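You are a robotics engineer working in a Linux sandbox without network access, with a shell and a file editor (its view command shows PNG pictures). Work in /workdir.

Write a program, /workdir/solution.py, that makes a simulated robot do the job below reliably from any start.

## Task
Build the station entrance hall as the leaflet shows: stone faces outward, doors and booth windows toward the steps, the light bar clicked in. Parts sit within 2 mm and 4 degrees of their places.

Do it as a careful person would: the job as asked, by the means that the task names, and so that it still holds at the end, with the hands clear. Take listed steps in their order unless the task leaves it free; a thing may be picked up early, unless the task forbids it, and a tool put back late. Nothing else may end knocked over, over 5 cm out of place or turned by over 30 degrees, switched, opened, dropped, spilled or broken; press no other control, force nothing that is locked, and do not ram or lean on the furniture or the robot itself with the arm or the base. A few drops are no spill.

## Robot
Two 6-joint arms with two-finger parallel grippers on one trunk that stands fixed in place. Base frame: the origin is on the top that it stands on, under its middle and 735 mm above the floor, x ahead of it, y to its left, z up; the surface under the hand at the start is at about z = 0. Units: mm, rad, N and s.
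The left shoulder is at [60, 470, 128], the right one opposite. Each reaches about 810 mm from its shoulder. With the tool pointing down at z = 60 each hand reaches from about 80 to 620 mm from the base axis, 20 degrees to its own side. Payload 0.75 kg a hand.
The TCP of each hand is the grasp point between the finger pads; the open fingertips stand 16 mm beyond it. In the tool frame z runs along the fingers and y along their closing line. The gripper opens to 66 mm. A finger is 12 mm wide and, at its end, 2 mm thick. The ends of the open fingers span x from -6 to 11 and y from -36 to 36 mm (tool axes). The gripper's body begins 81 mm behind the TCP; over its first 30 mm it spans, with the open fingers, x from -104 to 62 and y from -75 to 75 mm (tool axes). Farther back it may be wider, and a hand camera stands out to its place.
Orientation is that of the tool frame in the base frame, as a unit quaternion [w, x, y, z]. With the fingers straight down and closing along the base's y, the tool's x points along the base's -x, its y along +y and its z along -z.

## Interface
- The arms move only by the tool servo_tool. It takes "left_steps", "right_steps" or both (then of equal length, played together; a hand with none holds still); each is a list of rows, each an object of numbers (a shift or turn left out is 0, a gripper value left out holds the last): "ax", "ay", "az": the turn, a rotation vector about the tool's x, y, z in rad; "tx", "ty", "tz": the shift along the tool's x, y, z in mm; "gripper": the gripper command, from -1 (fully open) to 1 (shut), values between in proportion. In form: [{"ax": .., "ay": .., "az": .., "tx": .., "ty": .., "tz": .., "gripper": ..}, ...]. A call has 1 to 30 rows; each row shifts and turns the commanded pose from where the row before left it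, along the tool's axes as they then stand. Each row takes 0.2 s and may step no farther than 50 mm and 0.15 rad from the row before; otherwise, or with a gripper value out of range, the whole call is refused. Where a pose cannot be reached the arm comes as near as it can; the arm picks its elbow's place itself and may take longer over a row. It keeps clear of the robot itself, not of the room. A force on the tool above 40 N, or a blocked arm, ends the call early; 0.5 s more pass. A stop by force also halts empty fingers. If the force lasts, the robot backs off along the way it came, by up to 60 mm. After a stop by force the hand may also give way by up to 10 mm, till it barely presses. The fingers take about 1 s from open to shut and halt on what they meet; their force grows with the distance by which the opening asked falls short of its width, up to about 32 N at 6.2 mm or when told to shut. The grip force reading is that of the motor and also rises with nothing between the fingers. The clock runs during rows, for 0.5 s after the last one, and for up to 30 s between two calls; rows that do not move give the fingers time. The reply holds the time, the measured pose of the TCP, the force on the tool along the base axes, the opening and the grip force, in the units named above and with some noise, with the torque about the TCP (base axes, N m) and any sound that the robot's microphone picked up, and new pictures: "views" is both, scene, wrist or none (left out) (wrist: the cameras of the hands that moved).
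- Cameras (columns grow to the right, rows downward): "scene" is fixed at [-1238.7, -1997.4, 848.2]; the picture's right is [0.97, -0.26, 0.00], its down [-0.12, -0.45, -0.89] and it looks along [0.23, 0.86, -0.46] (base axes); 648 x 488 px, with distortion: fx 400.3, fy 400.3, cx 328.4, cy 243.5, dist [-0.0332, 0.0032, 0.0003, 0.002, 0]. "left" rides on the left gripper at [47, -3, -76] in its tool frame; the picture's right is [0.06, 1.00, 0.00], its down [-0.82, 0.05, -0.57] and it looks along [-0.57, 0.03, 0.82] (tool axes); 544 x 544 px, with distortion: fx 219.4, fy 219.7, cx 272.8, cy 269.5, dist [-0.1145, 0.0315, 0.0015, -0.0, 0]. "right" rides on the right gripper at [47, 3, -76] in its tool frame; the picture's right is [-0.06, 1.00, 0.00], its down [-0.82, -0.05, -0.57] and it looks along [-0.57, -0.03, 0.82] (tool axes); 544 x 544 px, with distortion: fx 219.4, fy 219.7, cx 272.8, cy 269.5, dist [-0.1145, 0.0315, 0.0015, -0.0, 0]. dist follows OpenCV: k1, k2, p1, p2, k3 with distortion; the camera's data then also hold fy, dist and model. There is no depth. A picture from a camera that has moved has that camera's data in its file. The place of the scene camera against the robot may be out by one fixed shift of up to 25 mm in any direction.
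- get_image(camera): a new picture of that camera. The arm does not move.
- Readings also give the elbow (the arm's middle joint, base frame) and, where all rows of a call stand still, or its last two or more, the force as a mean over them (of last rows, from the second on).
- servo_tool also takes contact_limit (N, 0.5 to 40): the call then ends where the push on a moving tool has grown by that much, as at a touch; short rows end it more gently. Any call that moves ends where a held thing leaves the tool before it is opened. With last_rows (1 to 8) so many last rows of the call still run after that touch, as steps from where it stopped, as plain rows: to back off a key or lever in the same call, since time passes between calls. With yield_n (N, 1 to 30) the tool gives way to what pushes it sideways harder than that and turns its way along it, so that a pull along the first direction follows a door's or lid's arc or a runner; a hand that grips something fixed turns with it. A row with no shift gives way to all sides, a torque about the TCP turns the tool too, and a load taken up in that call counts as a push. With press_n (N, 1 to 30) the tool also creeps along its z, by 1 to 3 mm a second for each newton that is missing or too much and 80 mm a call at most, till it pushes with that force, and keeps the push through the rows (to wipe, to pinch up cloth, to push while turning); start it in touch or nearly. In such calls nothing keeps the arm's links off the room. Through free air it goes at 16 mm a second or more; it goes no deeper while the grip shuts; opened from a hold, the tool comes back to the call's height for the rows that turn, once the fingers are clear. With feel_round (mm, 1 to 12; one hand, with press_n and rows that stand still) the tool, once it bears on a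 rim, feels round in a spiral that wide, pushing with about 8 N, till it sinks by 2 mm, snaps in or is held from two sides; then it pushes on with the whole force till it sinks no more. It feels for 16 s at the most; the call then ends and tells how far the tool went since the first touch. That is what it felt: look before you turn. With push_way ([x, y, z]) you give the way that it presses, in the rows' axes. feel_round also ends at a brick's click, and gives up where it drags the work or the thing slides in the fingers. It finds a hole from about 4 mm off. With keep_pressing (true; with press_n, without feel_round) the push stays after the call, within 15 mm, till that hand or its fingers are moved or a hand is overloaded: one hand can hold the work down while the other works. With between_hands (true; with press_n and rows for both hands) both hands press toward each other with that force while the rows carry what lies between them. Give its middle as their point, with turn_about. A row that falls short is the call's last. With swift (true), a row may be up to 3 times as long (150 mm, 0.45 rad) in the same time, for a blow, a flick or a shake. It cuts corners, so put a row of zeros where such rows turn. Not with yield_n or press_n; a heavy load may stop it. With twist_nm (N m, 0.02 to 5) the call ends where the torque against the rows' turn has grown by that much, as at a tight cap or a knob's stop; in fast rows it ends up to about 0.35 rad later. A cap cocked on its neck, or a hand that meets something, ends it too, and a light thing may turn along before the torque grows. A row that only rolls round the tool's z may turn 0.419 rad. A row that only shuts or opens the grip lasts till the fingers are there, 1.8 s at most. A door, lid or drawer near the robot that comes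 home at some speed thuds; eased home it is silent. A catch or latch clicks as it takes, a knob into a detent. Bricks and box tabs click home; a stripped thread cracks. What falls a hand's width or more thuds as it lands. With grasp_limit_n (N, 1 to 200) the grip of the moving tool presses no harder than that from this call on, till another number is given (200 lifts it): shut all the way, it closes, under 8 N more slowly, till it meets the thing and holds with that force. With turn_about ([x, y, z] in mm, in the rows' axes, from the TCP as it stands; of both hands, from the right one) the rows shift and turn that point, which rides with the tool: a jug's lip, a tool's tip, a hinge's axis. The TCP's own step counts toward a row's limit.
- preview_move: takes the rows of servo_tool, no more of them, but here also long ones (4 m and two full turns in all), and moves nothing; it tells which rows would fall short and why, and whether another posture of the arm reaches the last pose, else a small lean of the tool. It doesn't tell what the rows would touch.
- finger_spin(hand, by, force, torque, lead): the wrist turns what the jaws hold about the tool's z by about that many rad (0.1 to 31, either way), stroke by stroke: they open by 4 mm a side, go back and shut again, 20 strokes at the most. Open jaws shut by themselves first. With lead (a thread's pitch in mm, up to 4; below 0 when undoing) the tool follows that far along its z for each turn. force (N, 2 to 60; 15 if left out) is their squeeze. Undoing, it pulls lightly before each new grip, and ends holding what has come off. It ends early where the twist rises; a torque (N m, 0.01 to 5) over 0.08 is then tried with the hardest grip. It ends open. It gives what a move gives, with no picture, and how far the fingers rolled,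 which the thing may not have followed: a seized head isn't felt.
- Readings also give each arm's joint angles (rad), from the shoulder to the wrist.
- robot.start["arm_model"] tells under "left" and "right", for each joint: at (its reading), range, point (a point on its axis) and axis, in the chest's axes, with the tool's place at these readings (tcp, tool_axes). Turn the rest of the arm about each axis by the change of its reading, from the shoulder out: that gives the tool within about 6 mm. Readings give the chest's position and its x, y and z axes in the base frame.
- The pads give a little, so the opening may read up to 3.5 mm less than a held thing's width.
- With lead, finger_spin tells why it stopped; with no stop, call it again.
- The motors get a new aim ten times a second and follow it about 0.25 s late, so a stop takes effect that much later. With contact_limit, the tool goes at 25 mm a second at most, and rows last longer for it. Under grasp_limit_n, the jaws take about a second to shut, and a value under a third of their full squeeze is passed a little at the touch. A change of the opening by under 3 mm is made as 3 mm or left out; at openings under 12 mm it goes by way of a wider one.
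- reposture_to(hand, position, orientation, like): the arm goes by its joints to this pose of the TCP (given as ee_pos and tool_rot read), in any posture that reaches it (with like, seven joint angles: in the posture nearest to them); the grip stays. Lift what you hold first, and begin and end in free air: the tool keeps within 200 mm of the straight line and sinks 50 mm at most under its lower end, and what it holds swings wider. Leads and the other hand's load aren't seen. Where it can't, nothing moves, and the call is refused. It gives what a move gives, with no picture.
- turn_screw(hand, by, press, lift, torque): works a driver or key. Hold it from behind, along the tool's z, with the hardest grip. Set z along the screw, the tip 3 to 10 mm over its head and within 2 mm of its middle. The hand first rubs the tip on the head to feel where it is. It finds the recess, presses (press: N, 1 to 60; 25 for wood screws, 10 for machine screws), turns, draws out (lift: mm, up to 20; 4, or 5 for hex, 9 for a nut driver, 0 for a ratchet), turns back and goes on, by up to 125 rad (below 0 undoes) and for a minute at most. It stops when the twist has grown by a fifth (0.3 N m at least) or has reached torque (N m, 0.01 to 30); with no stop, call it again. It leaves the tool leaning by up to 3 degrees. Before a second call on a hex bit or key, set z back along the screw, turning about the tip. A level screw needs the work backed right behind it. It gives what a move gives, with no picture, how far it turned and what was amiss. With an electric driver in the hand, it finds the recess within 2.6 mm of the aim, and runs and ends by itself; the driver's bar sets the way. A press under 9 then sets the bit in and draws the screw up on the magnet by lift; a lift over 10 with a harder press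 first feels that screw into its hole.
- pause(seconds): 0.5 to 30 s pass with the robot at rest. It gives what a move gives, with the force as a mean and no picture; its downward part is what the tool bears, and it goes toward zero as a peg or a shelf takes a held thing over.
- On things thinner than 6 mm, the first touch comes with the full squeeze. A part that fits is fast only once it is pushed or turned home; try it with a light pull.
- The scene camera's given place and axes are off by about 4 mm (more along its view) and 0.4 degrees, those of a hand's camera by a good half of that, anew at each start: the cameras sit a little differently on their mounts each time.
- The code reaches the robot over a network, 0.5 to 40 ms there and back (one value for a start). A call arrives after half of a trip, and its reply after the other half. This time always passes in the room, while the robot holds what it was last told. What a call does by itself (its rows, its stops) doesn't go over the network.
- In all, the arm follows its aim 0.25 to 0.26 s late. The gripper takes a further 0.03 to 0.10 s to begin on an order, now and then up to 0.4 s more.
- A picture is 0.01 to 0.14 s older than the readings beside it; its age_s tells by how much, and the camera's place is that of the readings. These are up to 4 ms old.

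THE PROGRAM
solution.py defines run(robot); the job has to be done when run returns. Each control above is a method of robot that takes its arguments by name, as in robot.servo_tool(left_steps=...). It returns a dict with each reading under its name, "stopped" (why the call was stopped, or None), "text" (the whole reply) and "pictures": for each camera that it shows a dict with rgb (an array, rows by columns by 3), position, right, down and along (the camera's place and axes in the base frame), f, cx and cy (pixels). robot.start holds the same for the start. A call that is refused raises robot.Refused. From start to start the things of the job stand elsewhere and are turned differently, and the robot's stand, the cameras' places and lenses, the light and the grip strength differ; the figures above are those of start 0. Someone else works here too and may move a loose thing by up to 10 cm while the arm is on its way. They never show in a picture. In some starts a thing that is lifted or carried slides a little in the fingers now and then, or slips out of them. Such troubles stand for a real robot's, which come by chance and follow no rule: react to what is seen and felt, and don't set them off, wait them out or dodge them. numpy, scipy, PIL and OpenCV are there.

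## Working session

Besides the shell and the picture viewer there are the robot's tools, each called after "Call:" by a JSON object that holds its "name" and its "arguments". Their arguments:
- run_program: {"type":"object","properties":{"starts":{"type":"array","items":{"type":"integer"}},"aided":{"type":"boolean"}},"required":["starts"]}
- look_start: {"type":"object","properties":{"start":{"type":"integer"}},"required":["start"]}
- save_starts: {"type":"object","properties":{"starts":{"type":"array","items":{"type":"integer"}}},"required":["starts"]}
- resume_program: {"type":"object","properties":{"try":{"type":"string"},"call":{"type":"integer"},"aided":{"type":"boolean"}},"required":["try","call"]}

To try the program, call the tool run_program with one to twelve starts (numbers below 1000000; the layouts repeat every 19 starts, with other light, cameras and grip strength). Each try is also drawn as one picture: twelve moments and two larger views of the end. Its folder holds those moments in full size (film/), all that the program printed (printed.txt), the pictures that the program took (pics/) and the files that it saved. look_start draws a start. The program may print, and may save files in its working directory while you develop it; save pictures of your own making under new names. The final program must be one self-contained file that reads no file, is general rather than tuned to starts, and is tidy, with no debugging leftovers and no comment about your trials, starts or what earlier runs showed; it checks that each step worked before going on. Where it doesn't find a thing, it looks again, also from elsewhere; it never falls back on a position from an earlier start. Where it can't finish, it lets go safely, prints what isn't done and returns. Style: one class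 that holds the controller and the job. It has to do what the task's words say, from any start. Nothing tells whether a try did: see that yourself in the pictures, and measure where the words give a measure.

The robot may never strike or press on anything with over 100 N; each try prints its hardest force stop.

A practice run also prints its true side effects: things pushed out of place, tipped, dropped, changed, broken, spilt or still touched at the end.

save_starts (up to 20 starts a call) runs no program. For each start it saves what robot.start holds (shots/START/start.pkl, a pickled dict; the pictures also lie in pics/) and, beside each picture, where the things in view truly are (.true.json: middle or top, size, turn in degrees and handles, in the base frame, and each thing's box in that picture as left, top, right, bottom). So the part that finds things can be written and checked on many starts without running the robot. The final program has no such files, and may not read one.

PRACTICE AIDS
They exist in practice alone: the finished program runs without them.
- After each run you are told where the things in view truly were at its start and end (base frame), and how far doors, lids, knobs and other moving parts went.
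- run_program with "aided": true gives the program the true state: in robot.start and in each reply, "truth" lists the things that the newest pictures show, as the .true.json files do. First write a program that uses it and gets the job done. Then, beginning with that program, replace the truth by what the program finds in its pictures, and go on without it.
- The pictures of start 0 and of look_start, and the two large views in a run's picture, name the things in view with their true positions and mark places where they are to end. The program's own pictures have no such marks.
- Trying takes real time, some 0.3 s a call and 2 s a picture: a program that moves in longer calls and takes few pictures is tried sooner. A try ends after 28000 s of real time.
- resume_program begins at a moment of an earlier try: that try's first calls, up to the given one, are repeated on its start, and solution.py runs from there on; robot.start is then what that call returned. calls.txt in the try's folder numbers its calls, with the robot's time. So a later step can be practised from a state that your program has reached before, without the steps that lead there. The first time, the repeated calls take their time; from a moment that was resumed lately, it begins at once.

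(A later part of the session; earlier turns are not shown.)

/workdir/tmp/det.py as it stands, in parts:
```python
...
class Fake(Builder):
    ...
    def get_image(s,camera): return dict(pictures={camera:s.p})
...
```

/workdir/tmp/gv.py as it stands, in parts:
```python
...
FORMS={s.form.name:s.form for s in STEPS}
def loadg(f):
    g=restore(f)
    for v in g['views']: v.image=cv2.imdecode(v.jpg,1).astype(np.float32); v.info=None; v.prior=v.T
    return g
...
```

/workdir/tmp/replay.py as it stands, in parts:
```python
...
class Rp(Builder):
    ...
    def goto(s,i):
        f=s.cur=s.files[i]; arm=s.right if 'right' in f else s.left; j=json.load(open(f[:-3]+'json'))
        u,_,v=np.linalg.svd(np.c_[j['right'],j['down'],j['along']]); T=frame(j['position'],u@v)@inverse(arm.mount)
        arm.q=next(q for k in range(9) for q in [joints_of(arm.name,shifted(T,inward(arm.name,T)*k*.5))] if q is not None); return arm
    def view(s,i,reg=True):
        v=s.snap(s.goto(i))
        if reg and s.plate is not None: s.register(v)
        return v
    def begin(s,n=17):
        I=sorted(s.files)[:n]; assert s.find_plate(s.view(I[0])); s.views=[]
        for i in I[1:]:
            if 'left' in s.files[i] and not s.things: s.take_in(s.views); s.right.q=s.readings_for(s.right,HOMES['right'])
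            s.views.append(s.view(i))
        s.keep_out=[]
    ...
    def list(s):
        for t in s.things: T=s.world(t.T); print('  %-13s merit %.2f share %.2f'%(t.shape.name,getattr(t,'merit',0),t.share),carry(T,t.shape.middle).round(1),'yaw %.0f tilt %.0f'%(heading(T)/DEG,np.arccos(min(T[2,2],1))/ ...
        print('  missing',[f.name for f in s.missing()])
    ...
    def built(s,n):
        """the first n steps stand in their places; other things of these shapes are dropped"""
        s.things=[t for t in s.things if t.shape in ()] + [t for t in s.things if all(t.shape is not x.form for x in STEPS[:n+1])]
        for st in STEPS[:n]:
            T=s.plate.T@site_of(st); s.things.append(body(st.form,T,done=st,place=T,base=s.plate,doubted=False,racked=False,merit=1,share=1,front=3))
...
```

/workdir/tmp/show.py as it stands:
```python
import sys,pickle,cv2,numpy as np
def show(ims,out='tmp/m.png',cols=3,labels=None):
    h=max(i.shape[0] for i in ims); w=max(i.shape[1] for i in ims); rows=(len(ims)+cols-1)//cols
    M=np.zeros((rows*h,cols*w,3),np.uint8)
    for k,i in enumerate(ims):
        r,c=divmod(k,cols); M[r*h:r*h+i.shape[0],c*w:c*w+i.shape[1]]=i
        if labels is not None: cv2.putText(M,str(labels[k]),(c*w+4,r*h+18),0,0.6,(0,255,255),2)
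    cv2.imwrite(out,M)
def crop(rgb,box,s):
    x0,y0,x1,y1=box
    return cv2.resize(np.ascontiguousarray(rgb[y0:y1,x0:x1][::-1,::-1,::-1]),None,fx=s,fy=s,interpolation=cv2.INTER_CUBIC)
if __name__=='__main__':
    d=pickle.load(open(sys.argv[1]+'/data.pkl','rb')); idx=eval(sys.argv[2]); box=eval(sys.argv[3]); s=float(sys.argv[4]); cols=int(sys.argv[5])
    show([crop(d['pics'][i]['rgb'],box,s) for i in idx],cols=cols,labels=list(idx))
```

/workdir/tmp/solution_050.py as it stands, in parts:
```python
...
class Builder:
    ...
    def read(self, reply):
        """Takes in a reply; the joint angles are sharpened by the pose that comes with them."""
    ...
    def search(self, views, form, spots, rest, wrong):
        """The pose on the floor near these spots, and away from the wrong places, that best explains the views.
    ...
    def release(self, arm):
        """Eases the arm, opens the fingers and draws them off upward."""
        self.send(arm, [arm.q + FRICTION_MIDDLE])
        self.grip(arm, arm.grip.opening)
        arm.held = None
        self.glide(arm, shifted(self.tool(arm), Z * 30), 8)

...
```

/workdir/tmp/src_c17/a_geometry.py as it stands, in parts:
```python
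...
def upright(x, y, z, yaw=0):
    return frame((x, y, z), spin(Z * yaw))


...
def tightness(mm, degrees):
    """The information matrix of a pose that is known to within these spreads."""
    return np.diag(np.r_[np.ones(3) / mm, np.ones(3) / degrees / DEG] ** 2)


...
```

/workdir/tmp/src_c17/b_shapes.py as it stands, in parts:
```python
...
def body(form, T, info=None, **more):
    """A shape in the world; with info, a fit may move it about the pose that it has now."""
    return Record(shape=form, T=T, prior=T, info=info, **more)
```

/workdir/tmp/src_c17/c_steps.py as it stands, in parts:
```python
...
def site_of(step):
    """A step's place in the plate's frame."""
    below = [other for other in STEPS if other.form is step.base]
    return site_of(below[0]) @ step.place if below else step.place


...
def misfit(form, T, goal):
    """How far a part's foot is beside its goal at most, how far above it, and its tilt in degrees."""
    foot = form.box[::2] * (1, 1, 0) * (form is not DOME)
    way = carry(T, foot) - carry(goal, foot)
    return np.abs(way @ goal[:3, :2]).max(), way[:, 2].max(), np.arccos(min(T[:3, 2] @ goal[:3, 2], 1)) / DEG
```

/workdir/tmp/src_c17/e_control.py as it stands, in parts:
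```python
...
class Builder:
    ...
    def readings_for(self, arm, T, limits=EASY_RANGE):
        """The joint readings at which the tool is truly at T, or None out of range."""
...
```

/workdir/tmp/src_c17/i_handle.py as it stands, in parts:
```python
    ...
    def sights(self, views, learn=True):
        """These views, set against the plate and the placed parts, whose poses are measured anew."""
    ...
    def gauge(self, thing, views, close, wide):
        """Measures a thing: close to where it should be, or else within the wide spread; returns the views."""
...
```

Call:
{"name": "resume_program", "arguments": {"try": "052_start186", "call": 223, "aided": true}}

```text
start 186: the program ran to its end; ended at 345 s after 7 calls; force stops 0; side effects: none; picture: runs/055_start186/film.png
truly, at the start (base frame, mm): window wall middle [405.0, -65.0, 59.0], turned -90.0 degrees; door wall middle [350.0, -65.0, 59.0], turned -90.0 degrees; short side wall middle [295.0, -15.0, 59.0], turned -90.0 degrees; short side wall middle [295.0, -115.0, 59.0], turned -90.0 degrees; double bench middle [144.0, -328.0, 9.0], turned 99.0 degrees; ticket booth middle [146.0, -249.0, 18.0], turned -76.0 degrees; column middle [235.0, 35.0, 62.0], turned -90.0 degrees; column middle [235.0, -5.0, 62.0], turned -90.0 degrees; column middle [235.0, -45.0, 62.0], turned -90.0 degrees; column middle [235.0, -85.0, 62.0], turned -90.0 degrees; column middle [235.0, -125.0, 62.0], turned -90.0 degrees; column middle [235.0, -165.0, 62.0], turned -90.0 degrees; ceiling frame middle [247.0, -516.0, 20.0], turned -107.0 degrees; gabled roof middle [430.0, -550.0, 31.0], turned -90.0 degrees; dome middle [475.0, -412.0, 24.0], turned -90.0 degrees; light bar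 middle [458.0, -300.0, 13.0], turned -90.0 degrees
truly, at the end (base frame, mm): window wall middle [405.0, -65.0, 59.0], turned -90.0 degrees; door wall middle [350.0, -65.0, 59.0], turned -90.0 degrees; short side wall middle [295.0, -15.0, 59.0], turned -90.0 degrees; double bench middle [370.0, -256.0, 25.0], turned -90.0 degrees; short side wall middle [295.0, -115.0, 59.0], turned -90.0 degrees; double bench middle [370.0, -344.0, 25.0], turned 90.0 degrees; ticket booth middle [368.0, -300.0, 30.0], turned -90.0 degrees; column middle [235.0, 35.0, 62.0], turned -90.0 degrees; column middle [235.0, -5.0, 62.0], turned -90.0 degrees; column middle [235.0, -45.0, 62.0], turned -90.0 degrees; column middle [235.0, -85.0, 62.0], turned -90.0 degrees; column middle [235.0, -125.0, 62.0], turned -90.0 degrees; column middle [235.0, -165.0, 62.0], turned -90.0 degrees; ceiling frame middle [247.0, -516.0, 20.0], turned -107.0 degrees; gabled roof middle [430.0, -550.0, 31.0], turned -90.0 degrees; dome middle [475.0, -412.0, 24.0], turned -90.0 degrees
ease 18.1 3.9 [([382.0, -300.0, 34.0], 0)]
crack 23.1 0.1 [([383.0, -300.0, 35.0], 3)]
open 32.1 0.1 [([386.0, -300.0, 37.0], 13)]
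up 32.1 0.1 [([368.0, -300.0, 30.0], 87)]
```

Call:
{"name": "resume_program", "arguments": {"try": "052_start188", "call": 432, "aided": true}}

```text
start 188: the program ran to its end; ended at 531 s after 7 calls; force stops 0; side effects: none; picture: runs/056_start188/film.png
truly, at the start (base frame, mm): window wall middle [405.0, 35.0, 59.0], turned -90.0 degrees; door wall middle [350.0, 35.0, 59.0], turned -90.0 degrees; short side wall middle [295.0, 85.0, 59.0], turned -90.0 degrees; short side wall middle [295.0, -15.0, 59.0], turned -90.0 degrees; ticket booth middle [448.0, 41.0, 27.0], turned -40.0 degrees; column middle [235.0, 135.0, 62.0], turned -90.0 degrees; column middle [235.0, 95.0, 62.0], turned -90.0 degrees; column middle [235.0, 55.0, 62.0], turned -90.0 degrees; column middle [235.0, 15.0, 62.0], turned -90.0 degrees; column middle [235.0, -25.0, 62.0], turned -90.0 degrees; column middle [235.0, -65.0, 62.0], turned -90.0 degrees; ceiling frame middle [275.0, -435.0, 20.0], turned -90.0 degrees; gabled roof middle [456.0, -531.0, 31.0], turned 155.0 degrees; clock turret middle [366.0, 173.0, 31.0], turned 158.0 degrees; dome middle [231.0, -314.0, 24.0], turned -10.0 degrees; light bar middle [458.0, -200.0, 13.0], turned -90.0 degrees
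truly, at the end (base frame, mm): window wall middle [405.0, 35.0, 59.0], turned -90.0 degrees; door wall middle [350.0, 35.0, 59.0], turned -90.0 degrees; short side wall middle [295.0, 85.0, 59.0], turned -90.0 degrees; double bench middle [369.0, -245.0, 25.0], turned -90.0 degrees; short side wall middle [295.0, -15.0, 59.0], turned -90.0 degrees; double bench middle [369.0, -157.0, 25.0], turned 90.0 degrees; ticket booth middle [371.0, -201.0, 30.0], turned -90.0 degrees; column middle [235.0, 135.0, 62.0], turned -90.0 degrees; column middle [235.0, 95.0, 62.0], turned -90.0 degrees; column middle [235.0, 55.0, 62.0], turned -90.0 degrees; column middle [235.0, 15.0, 62.0], turned -90.0 degrees; column middle [235.0, -25.0, 62.0], turned -90.0 degrees; column middle [235.0, -65.0, 62.0], turned -90.0 degrees; ceiling frame middle [275.0, -435.0, 20.0], turned -90.0 degrees; gabled roof middle [456.0, -531.0, 31.0], turned 155.0 degrees; dome middle [231.0, -314.0, 24.0], turned -10.0 degrees
ease 19.1 4.3 [([382.0, -200.0, 34.0], 2)]
crack 22.9 0.0 [([381.0, -200.0, 34.0], 1)]
open 31.9 0.1 [([379.0, -200.0, 36.0], 10)]
up 31.9 0.0 [([371.0, -201.0, 30.0], 87)]
```

View /workdir/tmp/m.png

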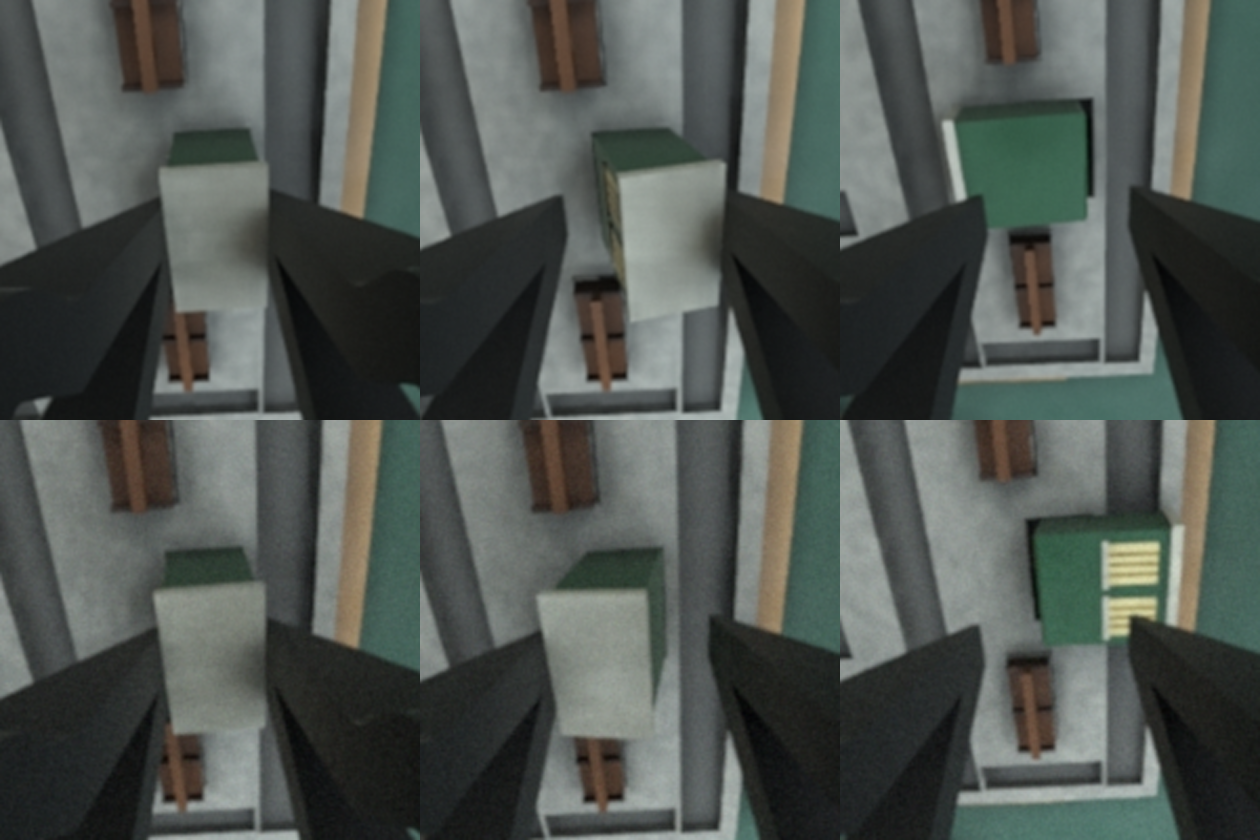

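```bash
cd /workdir && cat > solution.py <<'E'
import numpy as np


def where(r):
    return [(np.array(t['centre']), t['tilt']) for t in r.get('truth') or [] if 'booth' in t['name']][0]


def run(robot):
    robot.get_image(camera='right')
    for limit in [13] * 6 + [17] * 4 + [22] * 4 + [200] * 6:
        r = robot.servo_tool(right_steps=[{'gripper': 1}], grasp_limit_n=limit)
        w = r['right_grip_width']
        r = robot.servo_tool(right_steps=[{'tz': -10}] * 2 + [{'tz': 0}] * 10 + [{'tz': 6}] * 4 + [{'tz': 0}] * 3 + [{'tz': -4}, {'tz': 0}])
        a, w2 = where(r), r['right_grip_width']
        b = where(robot.servo_tool(right_steps=[{'gripper': 1 - 32 / 33}]))
        print(limit, w, w2, (b[0] - a[0]).tolist(), b[1], end='; ')
E
```

```text
(no output)
```

Call:
{"name": "resume_program", "arguments": {"try": "052_start186", "call": 202, "aided": true}}

```text
start 186: the program ran to its end; ended at 455 s after 61 calls; force stops 0; side effects: none; picture: runs/057_start186/film.png
truly, at the start (base frame, mm): window wall middle [405.0, -65.0, 59.0], turned -90.0 degrees; door wall middle [350.0, -65.0, 59.0], turned -90.0 degrees; short side wall middle [295.0, -15.0, 59.0], turned -90.0 degrees; short side wall middle [295.0, -115.0, 59.0], turned -90.0 degrees; double bench middle [144.0, -328.0, 9.0], turned 99.0 degrees; ticket booth middle [146.0, -249.0, 18.0], turned -76.0 degrees; column middle [235.0, 35.0, 62.0], turned -90.0 degrees; column middle [235.0, -5.0, 62.0], turned -90.0 degrees; column middle [235.0, -45.0, 62.0], turned -90.0 degrees; column middle [235.0, -85.0, 62.0], turned -90.0 degrees; column middle [235.0, -125.0, 62.0], turned -90.0 degrees; column middle [235.0, -165.0, 62.0], turned -90.0 degrees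; ceiling frame middle [247.0, -516.0, 20.0], turned -107.0 degrees; gabled roof middle [430.0, -550.0, 31.0], turned -90.0 degrees; dome middle [475.0, -412.0, 24.0], turned -90.0 degrees; light bar middle [458.0, -300.0, 13.0], turned -90.0 degrees
truly, at the end (base frame, mm): window wall middle [405.0, -65.0, 59.0], turned -90.0 degrees; door wall middle [350.0, -65.0, 59.0], turned -90.0 degrees; short side wall middle [295.0, -15.0, 59.0], turned -90.0 degrees; ticket booth middle [141.0, -232.0, 18.0], turned -79.0 degrees; column middle [235.0, 35.0, 62.0], turned -90.0 degrees; column middle [235.0, -5.0, 62.0], turned -90.0 degrees; column middle [235.0, -45.0, 62.0], turned -90.0 degrees; column middle [235.0, -85.0, 62.0], turned -90.0 degrees; column middle [235.0, -165.0, 62.0], turned -90.0 degrees; ceiling frame middle [247.0, -516.0, 20.0], turned -107.0 degrees; gabled roof middle [430.0, -550.0, 31.0], turned -90.0 degrees; light bar middle [133.0, -134.0, 4.0], turned -118.0 degrees; stepped podium middle [343.0, -300.0, 15.0], turned -90.0 degrees; green project board middle [450.0, -300.0, 8.0], turned -90.0 degrees
13 17.9 17.9 [0.0, 0.0, 0.0] 0; 13 17.6 17.6 [0.0, 0.0, 0.0] 0; 13 17.6 17.6 [0.0, 0.0, 0.0] 0; 13 17.6 17.5 [0.0, 0.0, 0.0] 0; 13 17.6 17.5 [0.0, 0.0, 0.0] 0; 13 17.6 17.5 [0.0, 0.0, 0.0] 0; 17 17.5 17.5 [0.0, 0.0, 0.0] 0; 17 17.5 17.5 [0.0, 0.0, 0.0] 0; 17 17.5 17.5 [0.0, 0.0, 0.0] 0; 17 17.5 17.5 [0.0, 0.0, 0.0] 0; 22 17.5 17.5 [0.0, 0.0, 0.0] 0; 22 17.5 17.5 [0.0, 0.0, 0.0] 0; 22 17.5 17.5 [0.0, 0.0, 0.0] 0; 22 17.5 17.5 [0.0, 0.0, 0.0] 0; 200 17.5 17.5 [0.0, 0.0, 0.0] 0; 200 17.5 17.5 [0.0, -1.0, 0.0] 0; 200 17.5 17.4 [0.0, -1.0, 0.0] 0; 200 17.6 17.5 [0.0, 0.0, 0.0] 0; 200 17.6 17.5 [0.0, 0.0, 0.0] 0; 200 17.6 17.5 [0.0, 0.0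, 0.0] 0;
```

Call:
{"name": "resume_program", "arguments": {"try": "052_start188", "call": 413, "aided": true}}

```text
start 188: the program ran to its end; ended at 643 s after 61 calls; force stops 0; side effects: hall booth is still touched; picture: runs/058_start188/film.png
truly, at the start (base frame, mm): window wall middle [405.0, 35.0, 59.0], turned -90.0 degrees; door wall middle [350.0, 35.0, 59.0], turned -90.0 degrees; short side wall middle [295.0, 85.0, 59.0], turned -90.0 degrees; short side wall middle [295.0, -15.0, 59.0], turned -90.0 degrees; ticket booth middle [448.0, 41.0, 27.0], turned -40.0 degrees; column middle [235.0, 135.0, 62.0], turned -90.0 degrees; column middle [235.0, 95.0, 62.0], turned -90.0 degrees; column middle [235.0, 55.0, 62.0], turned -90.0 degrees; column middle [235.0, 15.0, 62.0], turned -90.0 degrees; column middle [235.0, -25.0, 62.0], turned -90.0 degrees; column middle [235.0, -65.0, 62.0], turned -90.0 degrees; ceiling frame middle [275.0, -435.0, 20.0], turned -90.0 degrees; gabled roof middle [456.0, -531.0, 31.0], turned 155.0 degrees; clock turret middle [366.0, 173.0, 31.0], turned 158.0 degrees; dome middle [231.0, -314.0, 24.0], turned -10.0 degrees; light bar middle [458.0, -200.0, 13.0], turned -90.0 degrees
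truly, at the end (base frame, mm): window wall middle [405.0, 35.0, 59.0], turned -90.0 degrees; door wall middle [350.0, 35.0, 59.0], turned -90.0 degrees; short side wall middle [295.0, 85.0, 59.0], turned -90.0 degrees; double bench middle [369.0, -245.0, 25.0], turned -90.0 degrees; short side wall middle [295.0, -15.0, 59.0], turned -90.0 degrees; double bench middle [369.0, -157.0, 25.0], turned 90.0 degrees; ticket booth middle [222.0, -214.0, 27.0], turned -1.0 degrees; column middle [235.0, 135.0, 62.0], turned -90.0 degrees; column middle [235.0, 95.0, 62.0], turned -90.0 degrees; column middle [235.0, 55.0, 62.0], turned -90.0 degrees; column middle [235.0, 15.0, 62.0], turned -90.0 degrees; column middle [235.0, -25.0, 62.0], turned -90.0 degrees; column middle [235.0, -65.0, 62.0], turned -90.0 degrees; ceiling frame middle [275.0, -435.0, 20.0], turned -90.0 degrees; gabled roof middle [456.0, -531.0, 31.0], turned 155.0 degrees; clock turret middle [366.0, 173.0, 31.0], turned 158.0 degrees
13 19.4 19.4 [-1.0, 0.0, 0.0] 0; 13 19.4 19.4 [0.0, 0.0, 0.0] 0; 13 19.4 19.4 [0.0, 0.0, 0.0] 0; 13 19.4 19.4 [0.0, 0.0, 0.0] 0; 13 19.4 19.4 [0.0, 0.0, 0.0] 0; 13 19.4 19.4 [0.0, 0.0, 0.0] 0; 17 19.1 19.1 [0.0, 0.0, 0.0] 0; 17 19.1 19.1 [0.0, 0.0, 0.0] 0; 17 18.0 18.0 [0.0, 1.0, 0.0] 0; 17 18.0 18.0 [0.0, -7.0, 0.0] 1; 22 18.0 18.0 [0.0, -8.0, 0.0] 0; 22 18.3 18.3 [0.0, -1.0, 0.0] 0; 22 18.0 18.0 [0.0, -3.0, 0.0] 0; 22 18.3 18.3 [0.0, 7.0, -1.0] 3; 200 18.6 18.3 [0.0, 7.0, 0.0] 2; 200 18.6 18.3 [0.0, 7.0, 0.0] 2; 200 18.6 18.3 [1.0, 5.0, 0.0] 2; 200 18.0 18.0 [0.0, 7.0, 0.0] 1; 200 18.0 18.0 [-1.0, -6.0, 0.0] 1; 200 18.0 18.0 [-1.0, -7.0, -1.0] 1;
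```

```bash
cd /workdir && cat > solution.py <<'E'
import numpy as np


def where(r):
    return [(np.array(t['centre']), t['tilt']) for t in r.get('truth') or [] if 'booth' in t['name']][0]


def sweep(robot, limit, sign, lean):
    out = []
    for k in range(22):
        step = 0.5 * sign
        r = robot.servo_tool(right_steps=[{'tz': step * np.cos(lean), 'tx': -step * np.sin(lean)}, {'gripper': 1}], grasp_limit_n=limit)
        r = robot.servo_tool(right_steps=[{'tz': 3}, {'tz': 0}, {'tz': 0}, {'tz': -4.5}, {'tz': 0}, {'tz': 1.5}])
        a, w = where(r), r['right_grip_width']
        r = robot.servo_tool(right_steps=[{'gripper': 1 - 32 / 33}])
        b = where(r)
        out.append('%.0f:%.1f%s' % (r['right_ee_pos'][2], w, '!' * int(np.linalg.norm(b[0] - a[0]) > 2.5 or b[1] > 3)))
    print(limit, round(np.degrees(lean)), ' '.join(out))


def run(robot):
    robot.get_image(camera='right')
    robot.servo_tool(right_steps=[{'tz': -6}])
    sweep(robot, 13, 1, 0)
    sweep(robot, 13, -1, 0)
    robot.servo_tool(right_steps=[{'ay': 0.349 / 3}] * 3, turn_about=[2.5, 0, 10])
    sweep(robot, 13, 1, 0.349)
    sweep(robot, 200, -1, 0.349)
    robot.servo_tool(right_steps=[{'ay': -0.349 / 3}] * 3, turn_about=[2.5, 0, 10])
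    sweep(robot, 200, 1, 0)
E
```

```text
(no output)
```

Call:
{"name": "resume_program", "arguments": {"try": "052_start188", "call": 413, "aided": true}}

```text
start 188: the program ran to its end; ended at 971 s after 334 calls; force stops 0; side effects: none; picture: runs/059_start188/film.png
truly, at the start (base frame, mm): window wall middle [405.0, 35.0, 59.0], turned -90.0 degrees; door wall middle [350.0, 35.0, 59.0], turned -90.0 degrees; short side wall middle [295.0, 85.0, 59.0], turned -90.0 degrees; short side wall middle [295.0, -15.0, 59.0], turned -90.0 degrees; ticket booth middle [448.0, 41.0, 27.0], turned -40.0 degrees; column middle [235.0, 135.0, 62.0], turned -90.0 degrees; column middle [235.0, 95.0, 62.0], turned -90.0 degrees; column middle [235.0, 55.0, 62.0], turned -90.0 degrees; column middle [235.0, 15.0, 62.0], turned -90.0 degrees; column middle [235.0, -25.0, 62.0], turned -90.0 degrees; column middle [235.0, -65.0, 62.0], turned -90.0 degrees; ceiling frame middle [275.0, -435.0, 20.0], turned -90.0 degrees; gabled roof middle [456.0, -531.0, 31.0], turned 155.0 degrees; clock turret middle [366.0, 173.0, 31.0], turned 158.0 degrees; dome middle [231.0, -314.0, 24.0], turned -10.0 degrees; light bar middle [458.0, -200.0, 13.0], turned -90.0 degrees
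truly, at the end (base frame, mm): window wall middle [405.0, 35.0, 59.0], turned -90.0 degrees; door wall middle [350.0, 35.0, 59.0], turned -90.0 degrees; short side wall middle [295.0, 85.0, 59.0], turned -90.0 degrees; double bench middle [369.0, -244.0, 25.0], turned -90.0 degrees; short side wall middle [295.0, -15.0, 59.0], turned -90.0 degrees; double bench middle [369.0, -157.0, 25.0], turned 90.0 degrees; ticket booth middle [197.0, -204.0, 27.0], turned -9.0 degrees; column middle [235.0, 135.0, 62.0], turned -90.0 degrees; column middle [235.0, 95.0, 62.0], turned -90.0 degrees; column middle [235.0, 55.0, 62.0], turned -90.0 degrees; column middle [235.0, 15.0, 62.0], turned -90.0 degrees; column middle [235.0, -25.0, 62.0], turned -90.0 degrees; column middle [235.0, -65.0, 62.0], turned -90.0 degrees; ceiling frame middle [275.0, -435.0, 20.0], turned -90.0 degrees; gabled roof middle [456.0, -531.0, 31.0], turned 155.0 degrees; clock turret middle [366.0, 173.0, 31.0], turned 158.0 degrees
13 0 52:19.4 52:19.4 53:19.4 53:19.4 53:19.4 53:19.4 53:19.4 53:19.4 52:19.4 52:19.4 52:19.4 51:19.4 51:19.4 50:19.4 50:19.4 49:19.4 49:18.6! 48:18.0 47:17.7 47:17.7 47:17.4 46:17.4
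13 0 46:17.4 45:17.4 46:17.4 46:17.4 46:17.4 46:17.4 46:17.4 46:17.4 47:17.4 47:17.7 48:17.7 48:18.0 48:18.0 49:18.0! 49:18.0! 50:18.6! 50:18.8! 51:19.4 51:19.4 52:19.4 52:19.4 53:19.4
13 20 54:19.4 54:19.4 53:19.4 52:19.4 51:19.4 51:19.4 51:19.4 50:19.4 50:19.4 50:19.4 49:19.4 49:19.4 48:19.4 48:19.4 48:19.1 47:19.1 47:19.1 46:19.1 45:18.6! 45:18.0 44:17.7 44:17.7
200 20 43:17.4 43:17.4 44:17.4 44:17.7 44:17.7 44:17.7 44:17.7 44:17.7 45:17.7 45:18.0! 46:18.0! 46:18.0 46:18.8 47:18.8 47:18.8 48:18.8 48:19.1 48:19.1 49:18.8 49:18.8 50:18.8 51:18.8
200 0 54:19.1 53:19.1 53:19.1 54:19.1 53:19.1 53:19.1 53:19.1 53:19.1 53:18.8 53:19.1 53:18.8 53:18.8 53:18.8 52:18.8 52:18.8 51:18.8 51:18.8 50:18.8 49:18.0 48:17.7 47:17.7 46:17.4
```

```bash
cd /workdir
grep -h -A4 "take right turret\|take left turret" runs/04[5-9]_*/log.txt runs/051_*/log.txt | grep -E "take |taken" | awk '/taken/{printf "%s ", $6}' | tr ' ' '\n' | sort -n | tr '\n' ' '; grep -h "Setback.*turret" runs/04[4-9]_*/{log,printed}.txt runs/05[0-2]_*/{log,printed}.txt 2>/dev/null | sort | uniq -c
cat > solution.py <<'E'
def show(tag, r):
    t = [t for t in r.get('truth') or [] if 'booth' in t['name']]
    print(tag, r['right_ee_pos'][2], r.get('right_grip_width'), r['right_contact_force'][2], [(list(x['centre']), x['tilt']) for x in t])


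def run(robot):
    robot.get_image(camera='left')
    show('crack', robot.servo_tool(right_steps=[{'gripper': 1 - 22.5 / 33}]))
    show('sink', robot.servo_tool(right_steps=[{'tz': 5}, {'tz': 0}]))
    show('open', robot.servo_tool(right_steps=[{'gripper': 1 - 32 / 33}]))
    show('up', robot.servo_tool(right_steps=[{'tz': -8.5}] * 4))
E
```

```text
25.2 25.4 25.4 25.4 25.4 25.5 25.5 25.5 25.6 25.7 25.7 25.7 25.7 25.8 25.8 25.8 25.9 25.9 26.0 26.0 26.0 26.2 26.9 26.9 27.0 27.0 27.0 27.0 27.0 27.2 27.2 27.2 27.2 27.2 27.2 27.2 27.3 27.3 27.3 27.3 27.3 27.3 27.3 27.3 27.3 27.3 27.3 27.3 27.3 27.4 27.4 27.4 27.4 27.4 27.4 27.4 27.4 27.4 27.4 27.4 27.4 27.4 27.4 27.4       1 Setback: no grip was found for the turret.
      1 Setback: the hand does not come to rest at the turret.
      2 Setback: the turret has left the fingers.
      4 Setback: the turret is no longer where it was.
      1 Setback: there is no clear way for the turret.
```

Call:
{"name": "resume_program", "arguments": {"try": "052_start186", "call": 223, "aided": true}}

```text
start 186: the program ran to its end; ended at 345 s after 5 calls; force stops 0; side effects: none; picture: runs/060_start186/film.png
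truly, at the start (base frame, mm): window wall middle [405.0, -65.0, 59.0], turned -90.0 degrees; door wall middle [350.0, -65.0, 59.0], turned -90.0 degrees; short side wall middle [295.0, -15.0, 59.0], turned -90.0 degrees; short side wall middle [295.0, -115.0, 59.0], turned -90.0 degrees; double bench middle [144.0, -328.0, 9.0], turned 99.0 degrees; ticket booth middle [146.0, -249.0, 18.0], turned -76.0 degrees; column middle [235.0, 35.0, 62.0], turned -90.0 degrees; column middle [235.0, -5.0, 62.0], turned -90.0 degrees; column middle [235.0, -45.0, 62.0], turned -90.0 degrees; column middle [235.0, -85.0, 62.0], turned -90.0 degrees; column middle [235.0, -125.0, 62.0], turned -90.0 degrees; column middle [235.0, -165.0, 62.0], turned -90.0 degrees; ceiling frame middle [247.0, -516.0, 20.0], turned -107.0 degrees; gabled roof middle [430.0, -550.0, 31.0], turned -90.0 degrees; dome middle [475.0, -412.0, 24.0], turned -90.0 degrees; light bar middle [458.0, -300.0, 13.0], turned -90.0 degrees
truly, at the end (base frame, mm): window wall middle [405.0, -65.0, 59.0], turned -90.0 degrees; door wall middle [350.0, -65.0, 59.0], turned -90.0 degrees; short side wall middle [295.0, -15.0, 59.0], turned -90.0 degrees; double bench middle [370.0, -256.0, 25.0], turned -90.0 degrees; short side wall middle [295.0, -115.0, 59.0], turned -90.0 degrees; double bench middle [370.0, -344.0, 25.0], turned 90.0 degrees; ticket booth middle [382.0, -300.0, 34.0], turned -90.0 degrees; column middle [235.0, 35.0, 62.0], turned -90.0 degrees; column middle [235.0, -5.0, 62.0], turned -90.0 degrees; column middle [235.0, -45.0, 62.0], turned -90.0 degrees; column middle [235.0, -85.0, 62.0], turned -90.0 degrees; column middle [235.0, -125.0, 62.0], turned -90.0 degrees; column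 middle [235.0, -165.0, 62.0], turned -90.0 degrees; ceiling frame middle [247.0, -516.0, 20.0], turned -107.0 degrees; gabled roof middle [430.0, -550.0, 31.0], turned -90.0 degrees; dome middle [475.0, -412.0, 24.0], turned -90.0 degrees
crack 56.2 22.1 -0.3 [([383.0, -300.0, 35.0], 4)]
sink 54.3 22.1 -0.2 [([383.0, -300.0, 34.0], 2)]
open 54.4 32.1 1.6 [([382.0, -300.0, 34.0], 0)]
up 78.1 32.1 -2.4 [([382.0, -300.0, 34.0], 0)]
```

Call:
{"name": "resume_program", "arguments": {"try": "052_start188", "call": 432, "aided": true}}

```text
start 188: the program ran to its end; ended at 531 s after 5 calls; force stops 0; side effects: none; picture: runs/061_start188/film.png
truly, at the start (base frame, mm): window wall middle [405.0, 35.0, 59.0], turned -90.0 degrees; door wall middle [350.0, 35.0, 59.0], turned -90.0 degrees; short side wall middle [295.0, 85.0, 59.0], turned -90.0 degrees; short side wall middle [295.0, -15.0, 59.0], turned -90.0 degrees; ticket booth middle [448.0, 41.0, 27.0], turned -40.0 degrees; column middle [235.0, 135.0, 62.0], turned -90.0 degrees; column middle [235.0, 95.0, 62.0], turned -90.0 degrees; column middle [235.0, 55.0, 62.0], turned -90.0 degrees; column middle [235.0, 15.0, 62.0], turned -90.0 degrees; column middle [235.0, -25.0, 62.0], turned -90.0 degrees; column middle [235.0, -65.0, 62.0], turned -90.0 degrees; ceiling frame middle [275.0, -435.0, 20.0], turned -90.0 degrees; gabled roof middle [456.0, -531.0, 31.0], turned 155.0 degrees; clock turret middle [366.0, 173.0, 31.0], turned 158.0 degrees; dome middle [231.0, -314.0, 24.0], turned -10.0 degrees; light bar middle [458.0, -200.0, 13.0], turned -90.0 degrees
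truly, at the end (base frame, mm): window wall middle [405.0, 35.0, 59.0], turned -90.0 degrees; door wall middle [350.0, 35.0, 59.0], turned -90.0 degrees; short side wall middle [295.0, 85.0, 59.0], turned -90.0 degrees; double bench middle [369.0, -245.0, 25.0], turned -90.0 degrees; short side wall middle [295.0, -15.0, 59.0], turned -90.0 degrees; double bench middle [369.0, -157.0, 25.0], turned 90.0 degrees; ticket booth middle [382.0, -200.0, 34.0], turned -90.0 degrees; column middle [235.0, 135.0, 62.0], turned -90.0 degrees; column middle [235.0, 95.0, 62.0], turned -90.0 degrees; column middle [235.0, 55.0, 62.0], turned -90.0 degrees; column middle [235.0, 15.0, 62.0], turned -90.0 degrees; column middle [235.0, -25.0, 62.0], turned -90.0 degrees; column middle [235.0, -65.0, 62.0], turned -90.0 degrees; ceiling frame middle [275.0, -435.0, 20.0], turned -90.0 degrees; gabled roof middle [456.0, -531.0, 31.0], turned 155.0 degrees; dome middle [231.0, -314.0, 24.0], turned -10.0 degrees
crack 56.0 22.6 0.6 [([381.0, -200.0, 34.0], 1)]
sink 55.1 22.6 0.7 [([382.0, -200.0, 34.0], 1)]
open 54.4 31.6 1.0 [([382.0, -200.0, 34.0], 0)]
up 75.2 31.6 -1.4 [([382.0, -200.0, 34.0], 0)]
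```

```bash
cd /workdir && cp tmp/solution_050.py solution.py
cat tmp/gv.py; ls runs/051_start154/g | wc -l; ls runs/049_start130/g | wc -l; grep -n "trials\|# dev\|DEV" src/*.py | head; cat dev/build.py
python - <<'E'
import glob,re,collections,numpy as np
S=collections.defaultdict(list)
for f in glob.glob('runs/04[89]_*/log.txt')+glob.glob('runs/051_*/log.txt'):
    for blk in re.split(r'=== step ',open(f).read())[1:]:
        name=blk.split('\n')[0].split(' ',1)[1]; G=[l for l in blk.split('\n') if ' gauge n ' in l]
        if G and name not in('final','way'):
            m=re.search(r'\*([\d.]+)/(-?[\d.]+)',G[-1]); S[name].append((float(m[1]),float(m[2]),int(re.search(r'gauge n (\d+)',G[-1])[1])))
for k,v in S.items():
    v=np.array(v); print('%-14s n %3d share'%(k,len(v)),np.sort(v[:,0])[:4],np.median(v[:,0]),'gain',np.sort(v[:,1])[:5],np.median(v[:,1]),'count',v[:,2].min())
E
```

```text
"""gv.py scale cols file[:view[:pad]]... -> raw crops around the part"""
import sys; sys.path[:0]=['dev','tmp']
from harness import *
from show import show
FORMS={s.form.name:s.form for s in STEPS}
def loadg(f):
    g=restore(f)
    for v in g['views']: v.image=cv2.imdecode(v.jpg,1).astype(np.float32); v.info=None; v.prior=v.T
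    return g
def cropof(v,T,form,s,pad=8,gain=1.25,box=None):
    u=project(v.lens,carry(inverse(v.T)@T,form.box if box is None else box)); x0,y0,x1,y1=np.clip(np.r_[u.min(0)-pad,u.max(0)+pad],0,544).astype(int)
    s=min(s,900/max(x1-x0,y1-y0))
    return cv2.resize(np.clip(v.image[y0:y1,x0:x1][::-1,::-1,::-1]*gain,0,255).astype(np.uint8),None,fx=s,fy=s,interpolation=cv2.INTER_CUBIC)
def strip(ims,out='tmp/m.png'):
    h=max(i.shape[0] for i in ims); cv2.imwrite(out,np.hstack([np.pad(i,((0,h-i.shape[0]),(0,4),(0,0))) for i in ims]))
if __name__=='__main__':
    ims=[]
    for a in sys.argv[2:]:
        f,k=a.split(':'); g=loadg(glob.glob('runs/%s*/g/%s*'%tuple(f.split('/')))[0]); ims.append(cropof(g['views'][int(k)],g['T'],FORMS[g['name']],float(sys.argv[1])))
    strip(ims)
146
138
src/h_survey.py:65:        info, trials = np.linalg.inv(np.linalg.inv(view.info) + slack @ slack.T), []
src/h_survey.py:68:            trials.append(Record(**dict(vars(view), T=T, prior=T, info=info)))
src/h_survey.py:69:            fit(trials[-1:], known, self.scenery + self.things)
src/h_survey.py:70:        best = max(trials, key=lambda trial: trial.share)
src/i_handle.py:226:        self.trials = tries, gains / (areas.mean() + 1)
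"""src/* -> solution.py"""
import glob,re
s=''.join(open(f).read() for f in sorted(glob.glob('/workdir/src/[a-y]_*.py')))
def cut(a,b=''):
    global s
    assert s.count(a)==1,(a,s.count(a)); s=s.replace(a,b)
cut('class Trouble(Exception):\n    """A step did not work."""\n\n\n')
cut('        self.trials = tries, gains / (areas.mean() + 1)\n')
cut('trial.lines = fit(','fit(')
cut('if item.info is not None else None\n    return lines\n','if item.info is not None else None\n')
s=s.replace('Trouble','RuntimeError')
s=re.sub(r'\n+(?=    # ---- )','\n\n',s)
s=re.sub(r'(?m)^(    .*)\n+(?=# )',r'\1\n\n\n',s)
s=re.sub(r'\n{4,}','\n\n\n',s)
open('/workdir/solution.py','w').write(s)
bench          n  68 share [0.52 0.54 0.57 0.59] 0.68 gain [0.1 0.8 0.9 1.  1. ] 2.5 count 30.0
booth          n  34 share [0.69 0.72 0.72 0.73] 0.8 gain [1.4 1.6 1.6 1.6 1.7] 1.8 count 41.0
window wall    n  34 share [0.71 0.72 0.75 0.75] 0.8 gain [1.5 1.5 1.5 1.6 1.7] 2.0 count 178.0
side wall      n  68 share [0.61 0.61 0.65 0.67] 0.76 gain [0.7 0.8 0.8 0.9 0.9] 1.4 count 35.0
door wall      n  34 share [0.64 0.69 0.7  0.72] 0.76 gain [1.4 1.4 1.5 1.5 1.5] 1.8 count 125.0
column         n 204 share [0.54 0.57 0.57 0.58] 0.68 gain [1.2 1.3 1.3 1.4 1.4] 2.2 count 50.0
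ceiling frame  n  34 share [0.75 0.76 0.77 0.77] 0.79 gain [2.2 2.3 2.3 2.3 2.3] 2.5 count 534.0
light bar      n  34 share [0.81 0.81 0.82 0.86] 0.87 gain [1.  1.1 1.1 1.2 1.4] 2.05 count 162.0
roof           n  33 share [0.83 0.84 0.84 0.84] 0.87 gain [2.3 2.3 2.3 2.3 2.4] 2.6 count 388.0
turret         n  33 share [0.68 0.7  0.72 0.73] 0.79 gain [0.5 0.7 0.7 0.7 0.7] 0.9 count 75.0
dome           n  33 share [0.58 0.59 0.6  0.62] 0.68 gain [2.8 2.8 2.9 2.9 2.9] 3.5 count 26.0
```

```bash
cd /workdir && cat > tmp/absent.py <<'E'
from replay import *
import re,collections
def post(s,form,T,views):
    th=body(form,T,done=False); s.things.append(th); s.gauge(th,views,tightness(.7,.7),tightness(3,4)); s.things.pop()
    tries,q=s.trials; k=[i for i,t in enumerate(tries) if t.T is th.T][0]
    return th.share,q[k],tries[k].count,(misfit(form,th.T,T)<np.array([2.5,2.2,4])).all()
s=Rp('052_start186'); s.begin(); s.built(2); T=s.plate.T@site_of(STEPS[2]); s.right.opening=32
for ids in((256,257),(263,266)):
    s.left.q=s.readings_for(s.left,HOMES['left'])
    for i in ids: s.goto(i)
    print(ids,post(s,BOOTH,T,s.sights([s.view(i,False) for i in ids])))
S=collections.defaultdict(list)
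for d in sorted(glob.glob('runs/051_*'))[:int(sys.argv[1])]:
    n=int(d.split('start')[-1])%19; P=upright(352,-200-100*(n in(13,14,15)),21,-90*DEG)
    for blk in re.split(r'=== step ',open(d+'/log.txt').read())[1:]:
        k=int(blk.split()[0]); G=[l for l in blk.split('\n') if ' gauge n ' in l]
        if not G or k>16: continue
        g=loadg(glob.glob(d+'/g/%04d_gauge*'%int(G[-1].split()[0][1:]))[0]); st=STEPS[k+1]; T=g['W']@P@site_of(st)
        s.scenery=[b for b in g['others']]+[body(FORMS[g['name']],g['T'])]; s.things=[]
        for v in g['views']: v.eye=np.eye(4); v.jaws=0; v.info=tightness(.3,.08); v.image=v.image.astype(np.uint8)
        S[st.form.name].append(post(s,st.form,T,g['views']))
for k,v in S.items():
    v=np.array(v,float); print('%-14s'%k,len(v),'share',np.sort(v[:,0])[::-1][:4],'gain',np.sort(v[:,1])[::-1][:4],'count med',np.median(v[:,2]).round(),'accepted:',v[(v[:,3]>0)&(v[:,0]>.18),:3].round(2).tolist())
E
time PYTHONPATH=tmp:dev python tmp/absent.py 8
```

```text
Traceback (most recent call last):
  File "/workdir/tmp/absent.py", line 1, in <module>
    from replay import *
  File "/workdir/tmp/replay.py", line 2, in <module>
    from gv import *
  File "/workdir/tmp/gv.py", line 3, in <module>
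    from harness import *
  File "/workdir/dev/harness.py", line 10, in <module>
    exec(compile(_code,_name,'exec'))
    ~~~~^^^^^^^^^^^^^^^^^^^^^^^^^^^^^
  File "/workdir/tmp/all.py", line 9, in <module>
    import cv2
ModuleNotFoundError: No module named 'cv2'

real	0m0.193s
user	0m0.087s
sys	0m0.015s
```

```bash
cd /workdir && time python tmp/absent.py 8
```

```text
(256, 257) (np.float64(0.13160303785855887), np.float64(-3.7854775728868613), np.float64(61.95853120551752), np.True_)
(263, 266) (np.float64(0.27193952787509157), np.float64(-5.329556004793918), np.float64(91.9346362113159), np.True_)
bench          8 share [0. 0. 0. 0.] gain [ 0.    0.   -0.46 -0.48] count med 0.0 accepted: []
booth          8 share [0.43 0.38 0.32 0.3 ] gain [ 0.    0.   -0.15 -0.3 ] count med 14.0 accepted: []
window wall    8 share [0.33 0.23 0.23 0.23] gain [-0.56 -0.82 -0.96 -1.1 ] count med 112.0 accepted: []
side wall      16 share [0.42 0.42 0.41 0.4 ] gain [-0.18 -0.37 -0.37 -0.37] count med 54.0 accepted: []
door wall      8 share [0.28 0.26 0.19 0.19] gain [-0.13 -0.19 -0.85 -1.82] count med 200.0 accepted: [[0.19, -3.74, 279.99]]
column         48 share [0.73 0.72 0.64 0.61] gain [0.06 0.04 0.04 0.03] count med 21.0 accepted: [[0.26, -2.36, 71.78], [0.24, -3.21, 79.33], [0.25, -3.53, 32.34], [0.31, -3.52, 81.55], [0.23, -2.54, 83.69], [0.27, -3.75, 72.16], [0.32, -3.97, 31.92], [0.34, -3.11, 79.27]]
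ceiling frame  8 share [0.49 0.46 0.46 0.44] gain [-1.59 -1.65 -1.9  -2.06] count med 123.0 accepted: [[0.29, -2.06, 151.93]]
light bar      8 share [0.89 0.38 0.35 0.34] gain [-0.02 -0.31 -0.39 -1.42] count med 123.0 accepted: [[0.34, -3.06, 212.88], [0.26, -3.31, 219.14], [0.26, -1.42, 130.17], [0.22, -1.43, 225.5]]
roof           8 share [0.36 0.34 0.34 0.34] gain [-0.35 -0.42 -3.34 -4.13] count med 325.0 accepted: [[0.34, -5.08, 334.76], [0.34, -4.13, 331.04], [0.36, -5.36, 330.8], [0.34, -4.87, 321.73], [0.33, -5.33, 313.05], [0.33, -3.34, 328.63]]
turret         8 share [0.6  0.48 0.37 0.29] gain [ 0.05  0.01 -0.63 -1.4 ] count med 100.0 accepted: [[0.26, -1.5, 110.42], [0.23, -2.26, 94.13], [0.25, -1.86, 111.95]]
dome           8 share [0.2  0.19 0.14 0.13] gain [ 0.    0.    0.   -0.02] count med 8.0 accepted: []
real	3m43.349s
user	3m38.792s
sys	0m0.740s
```

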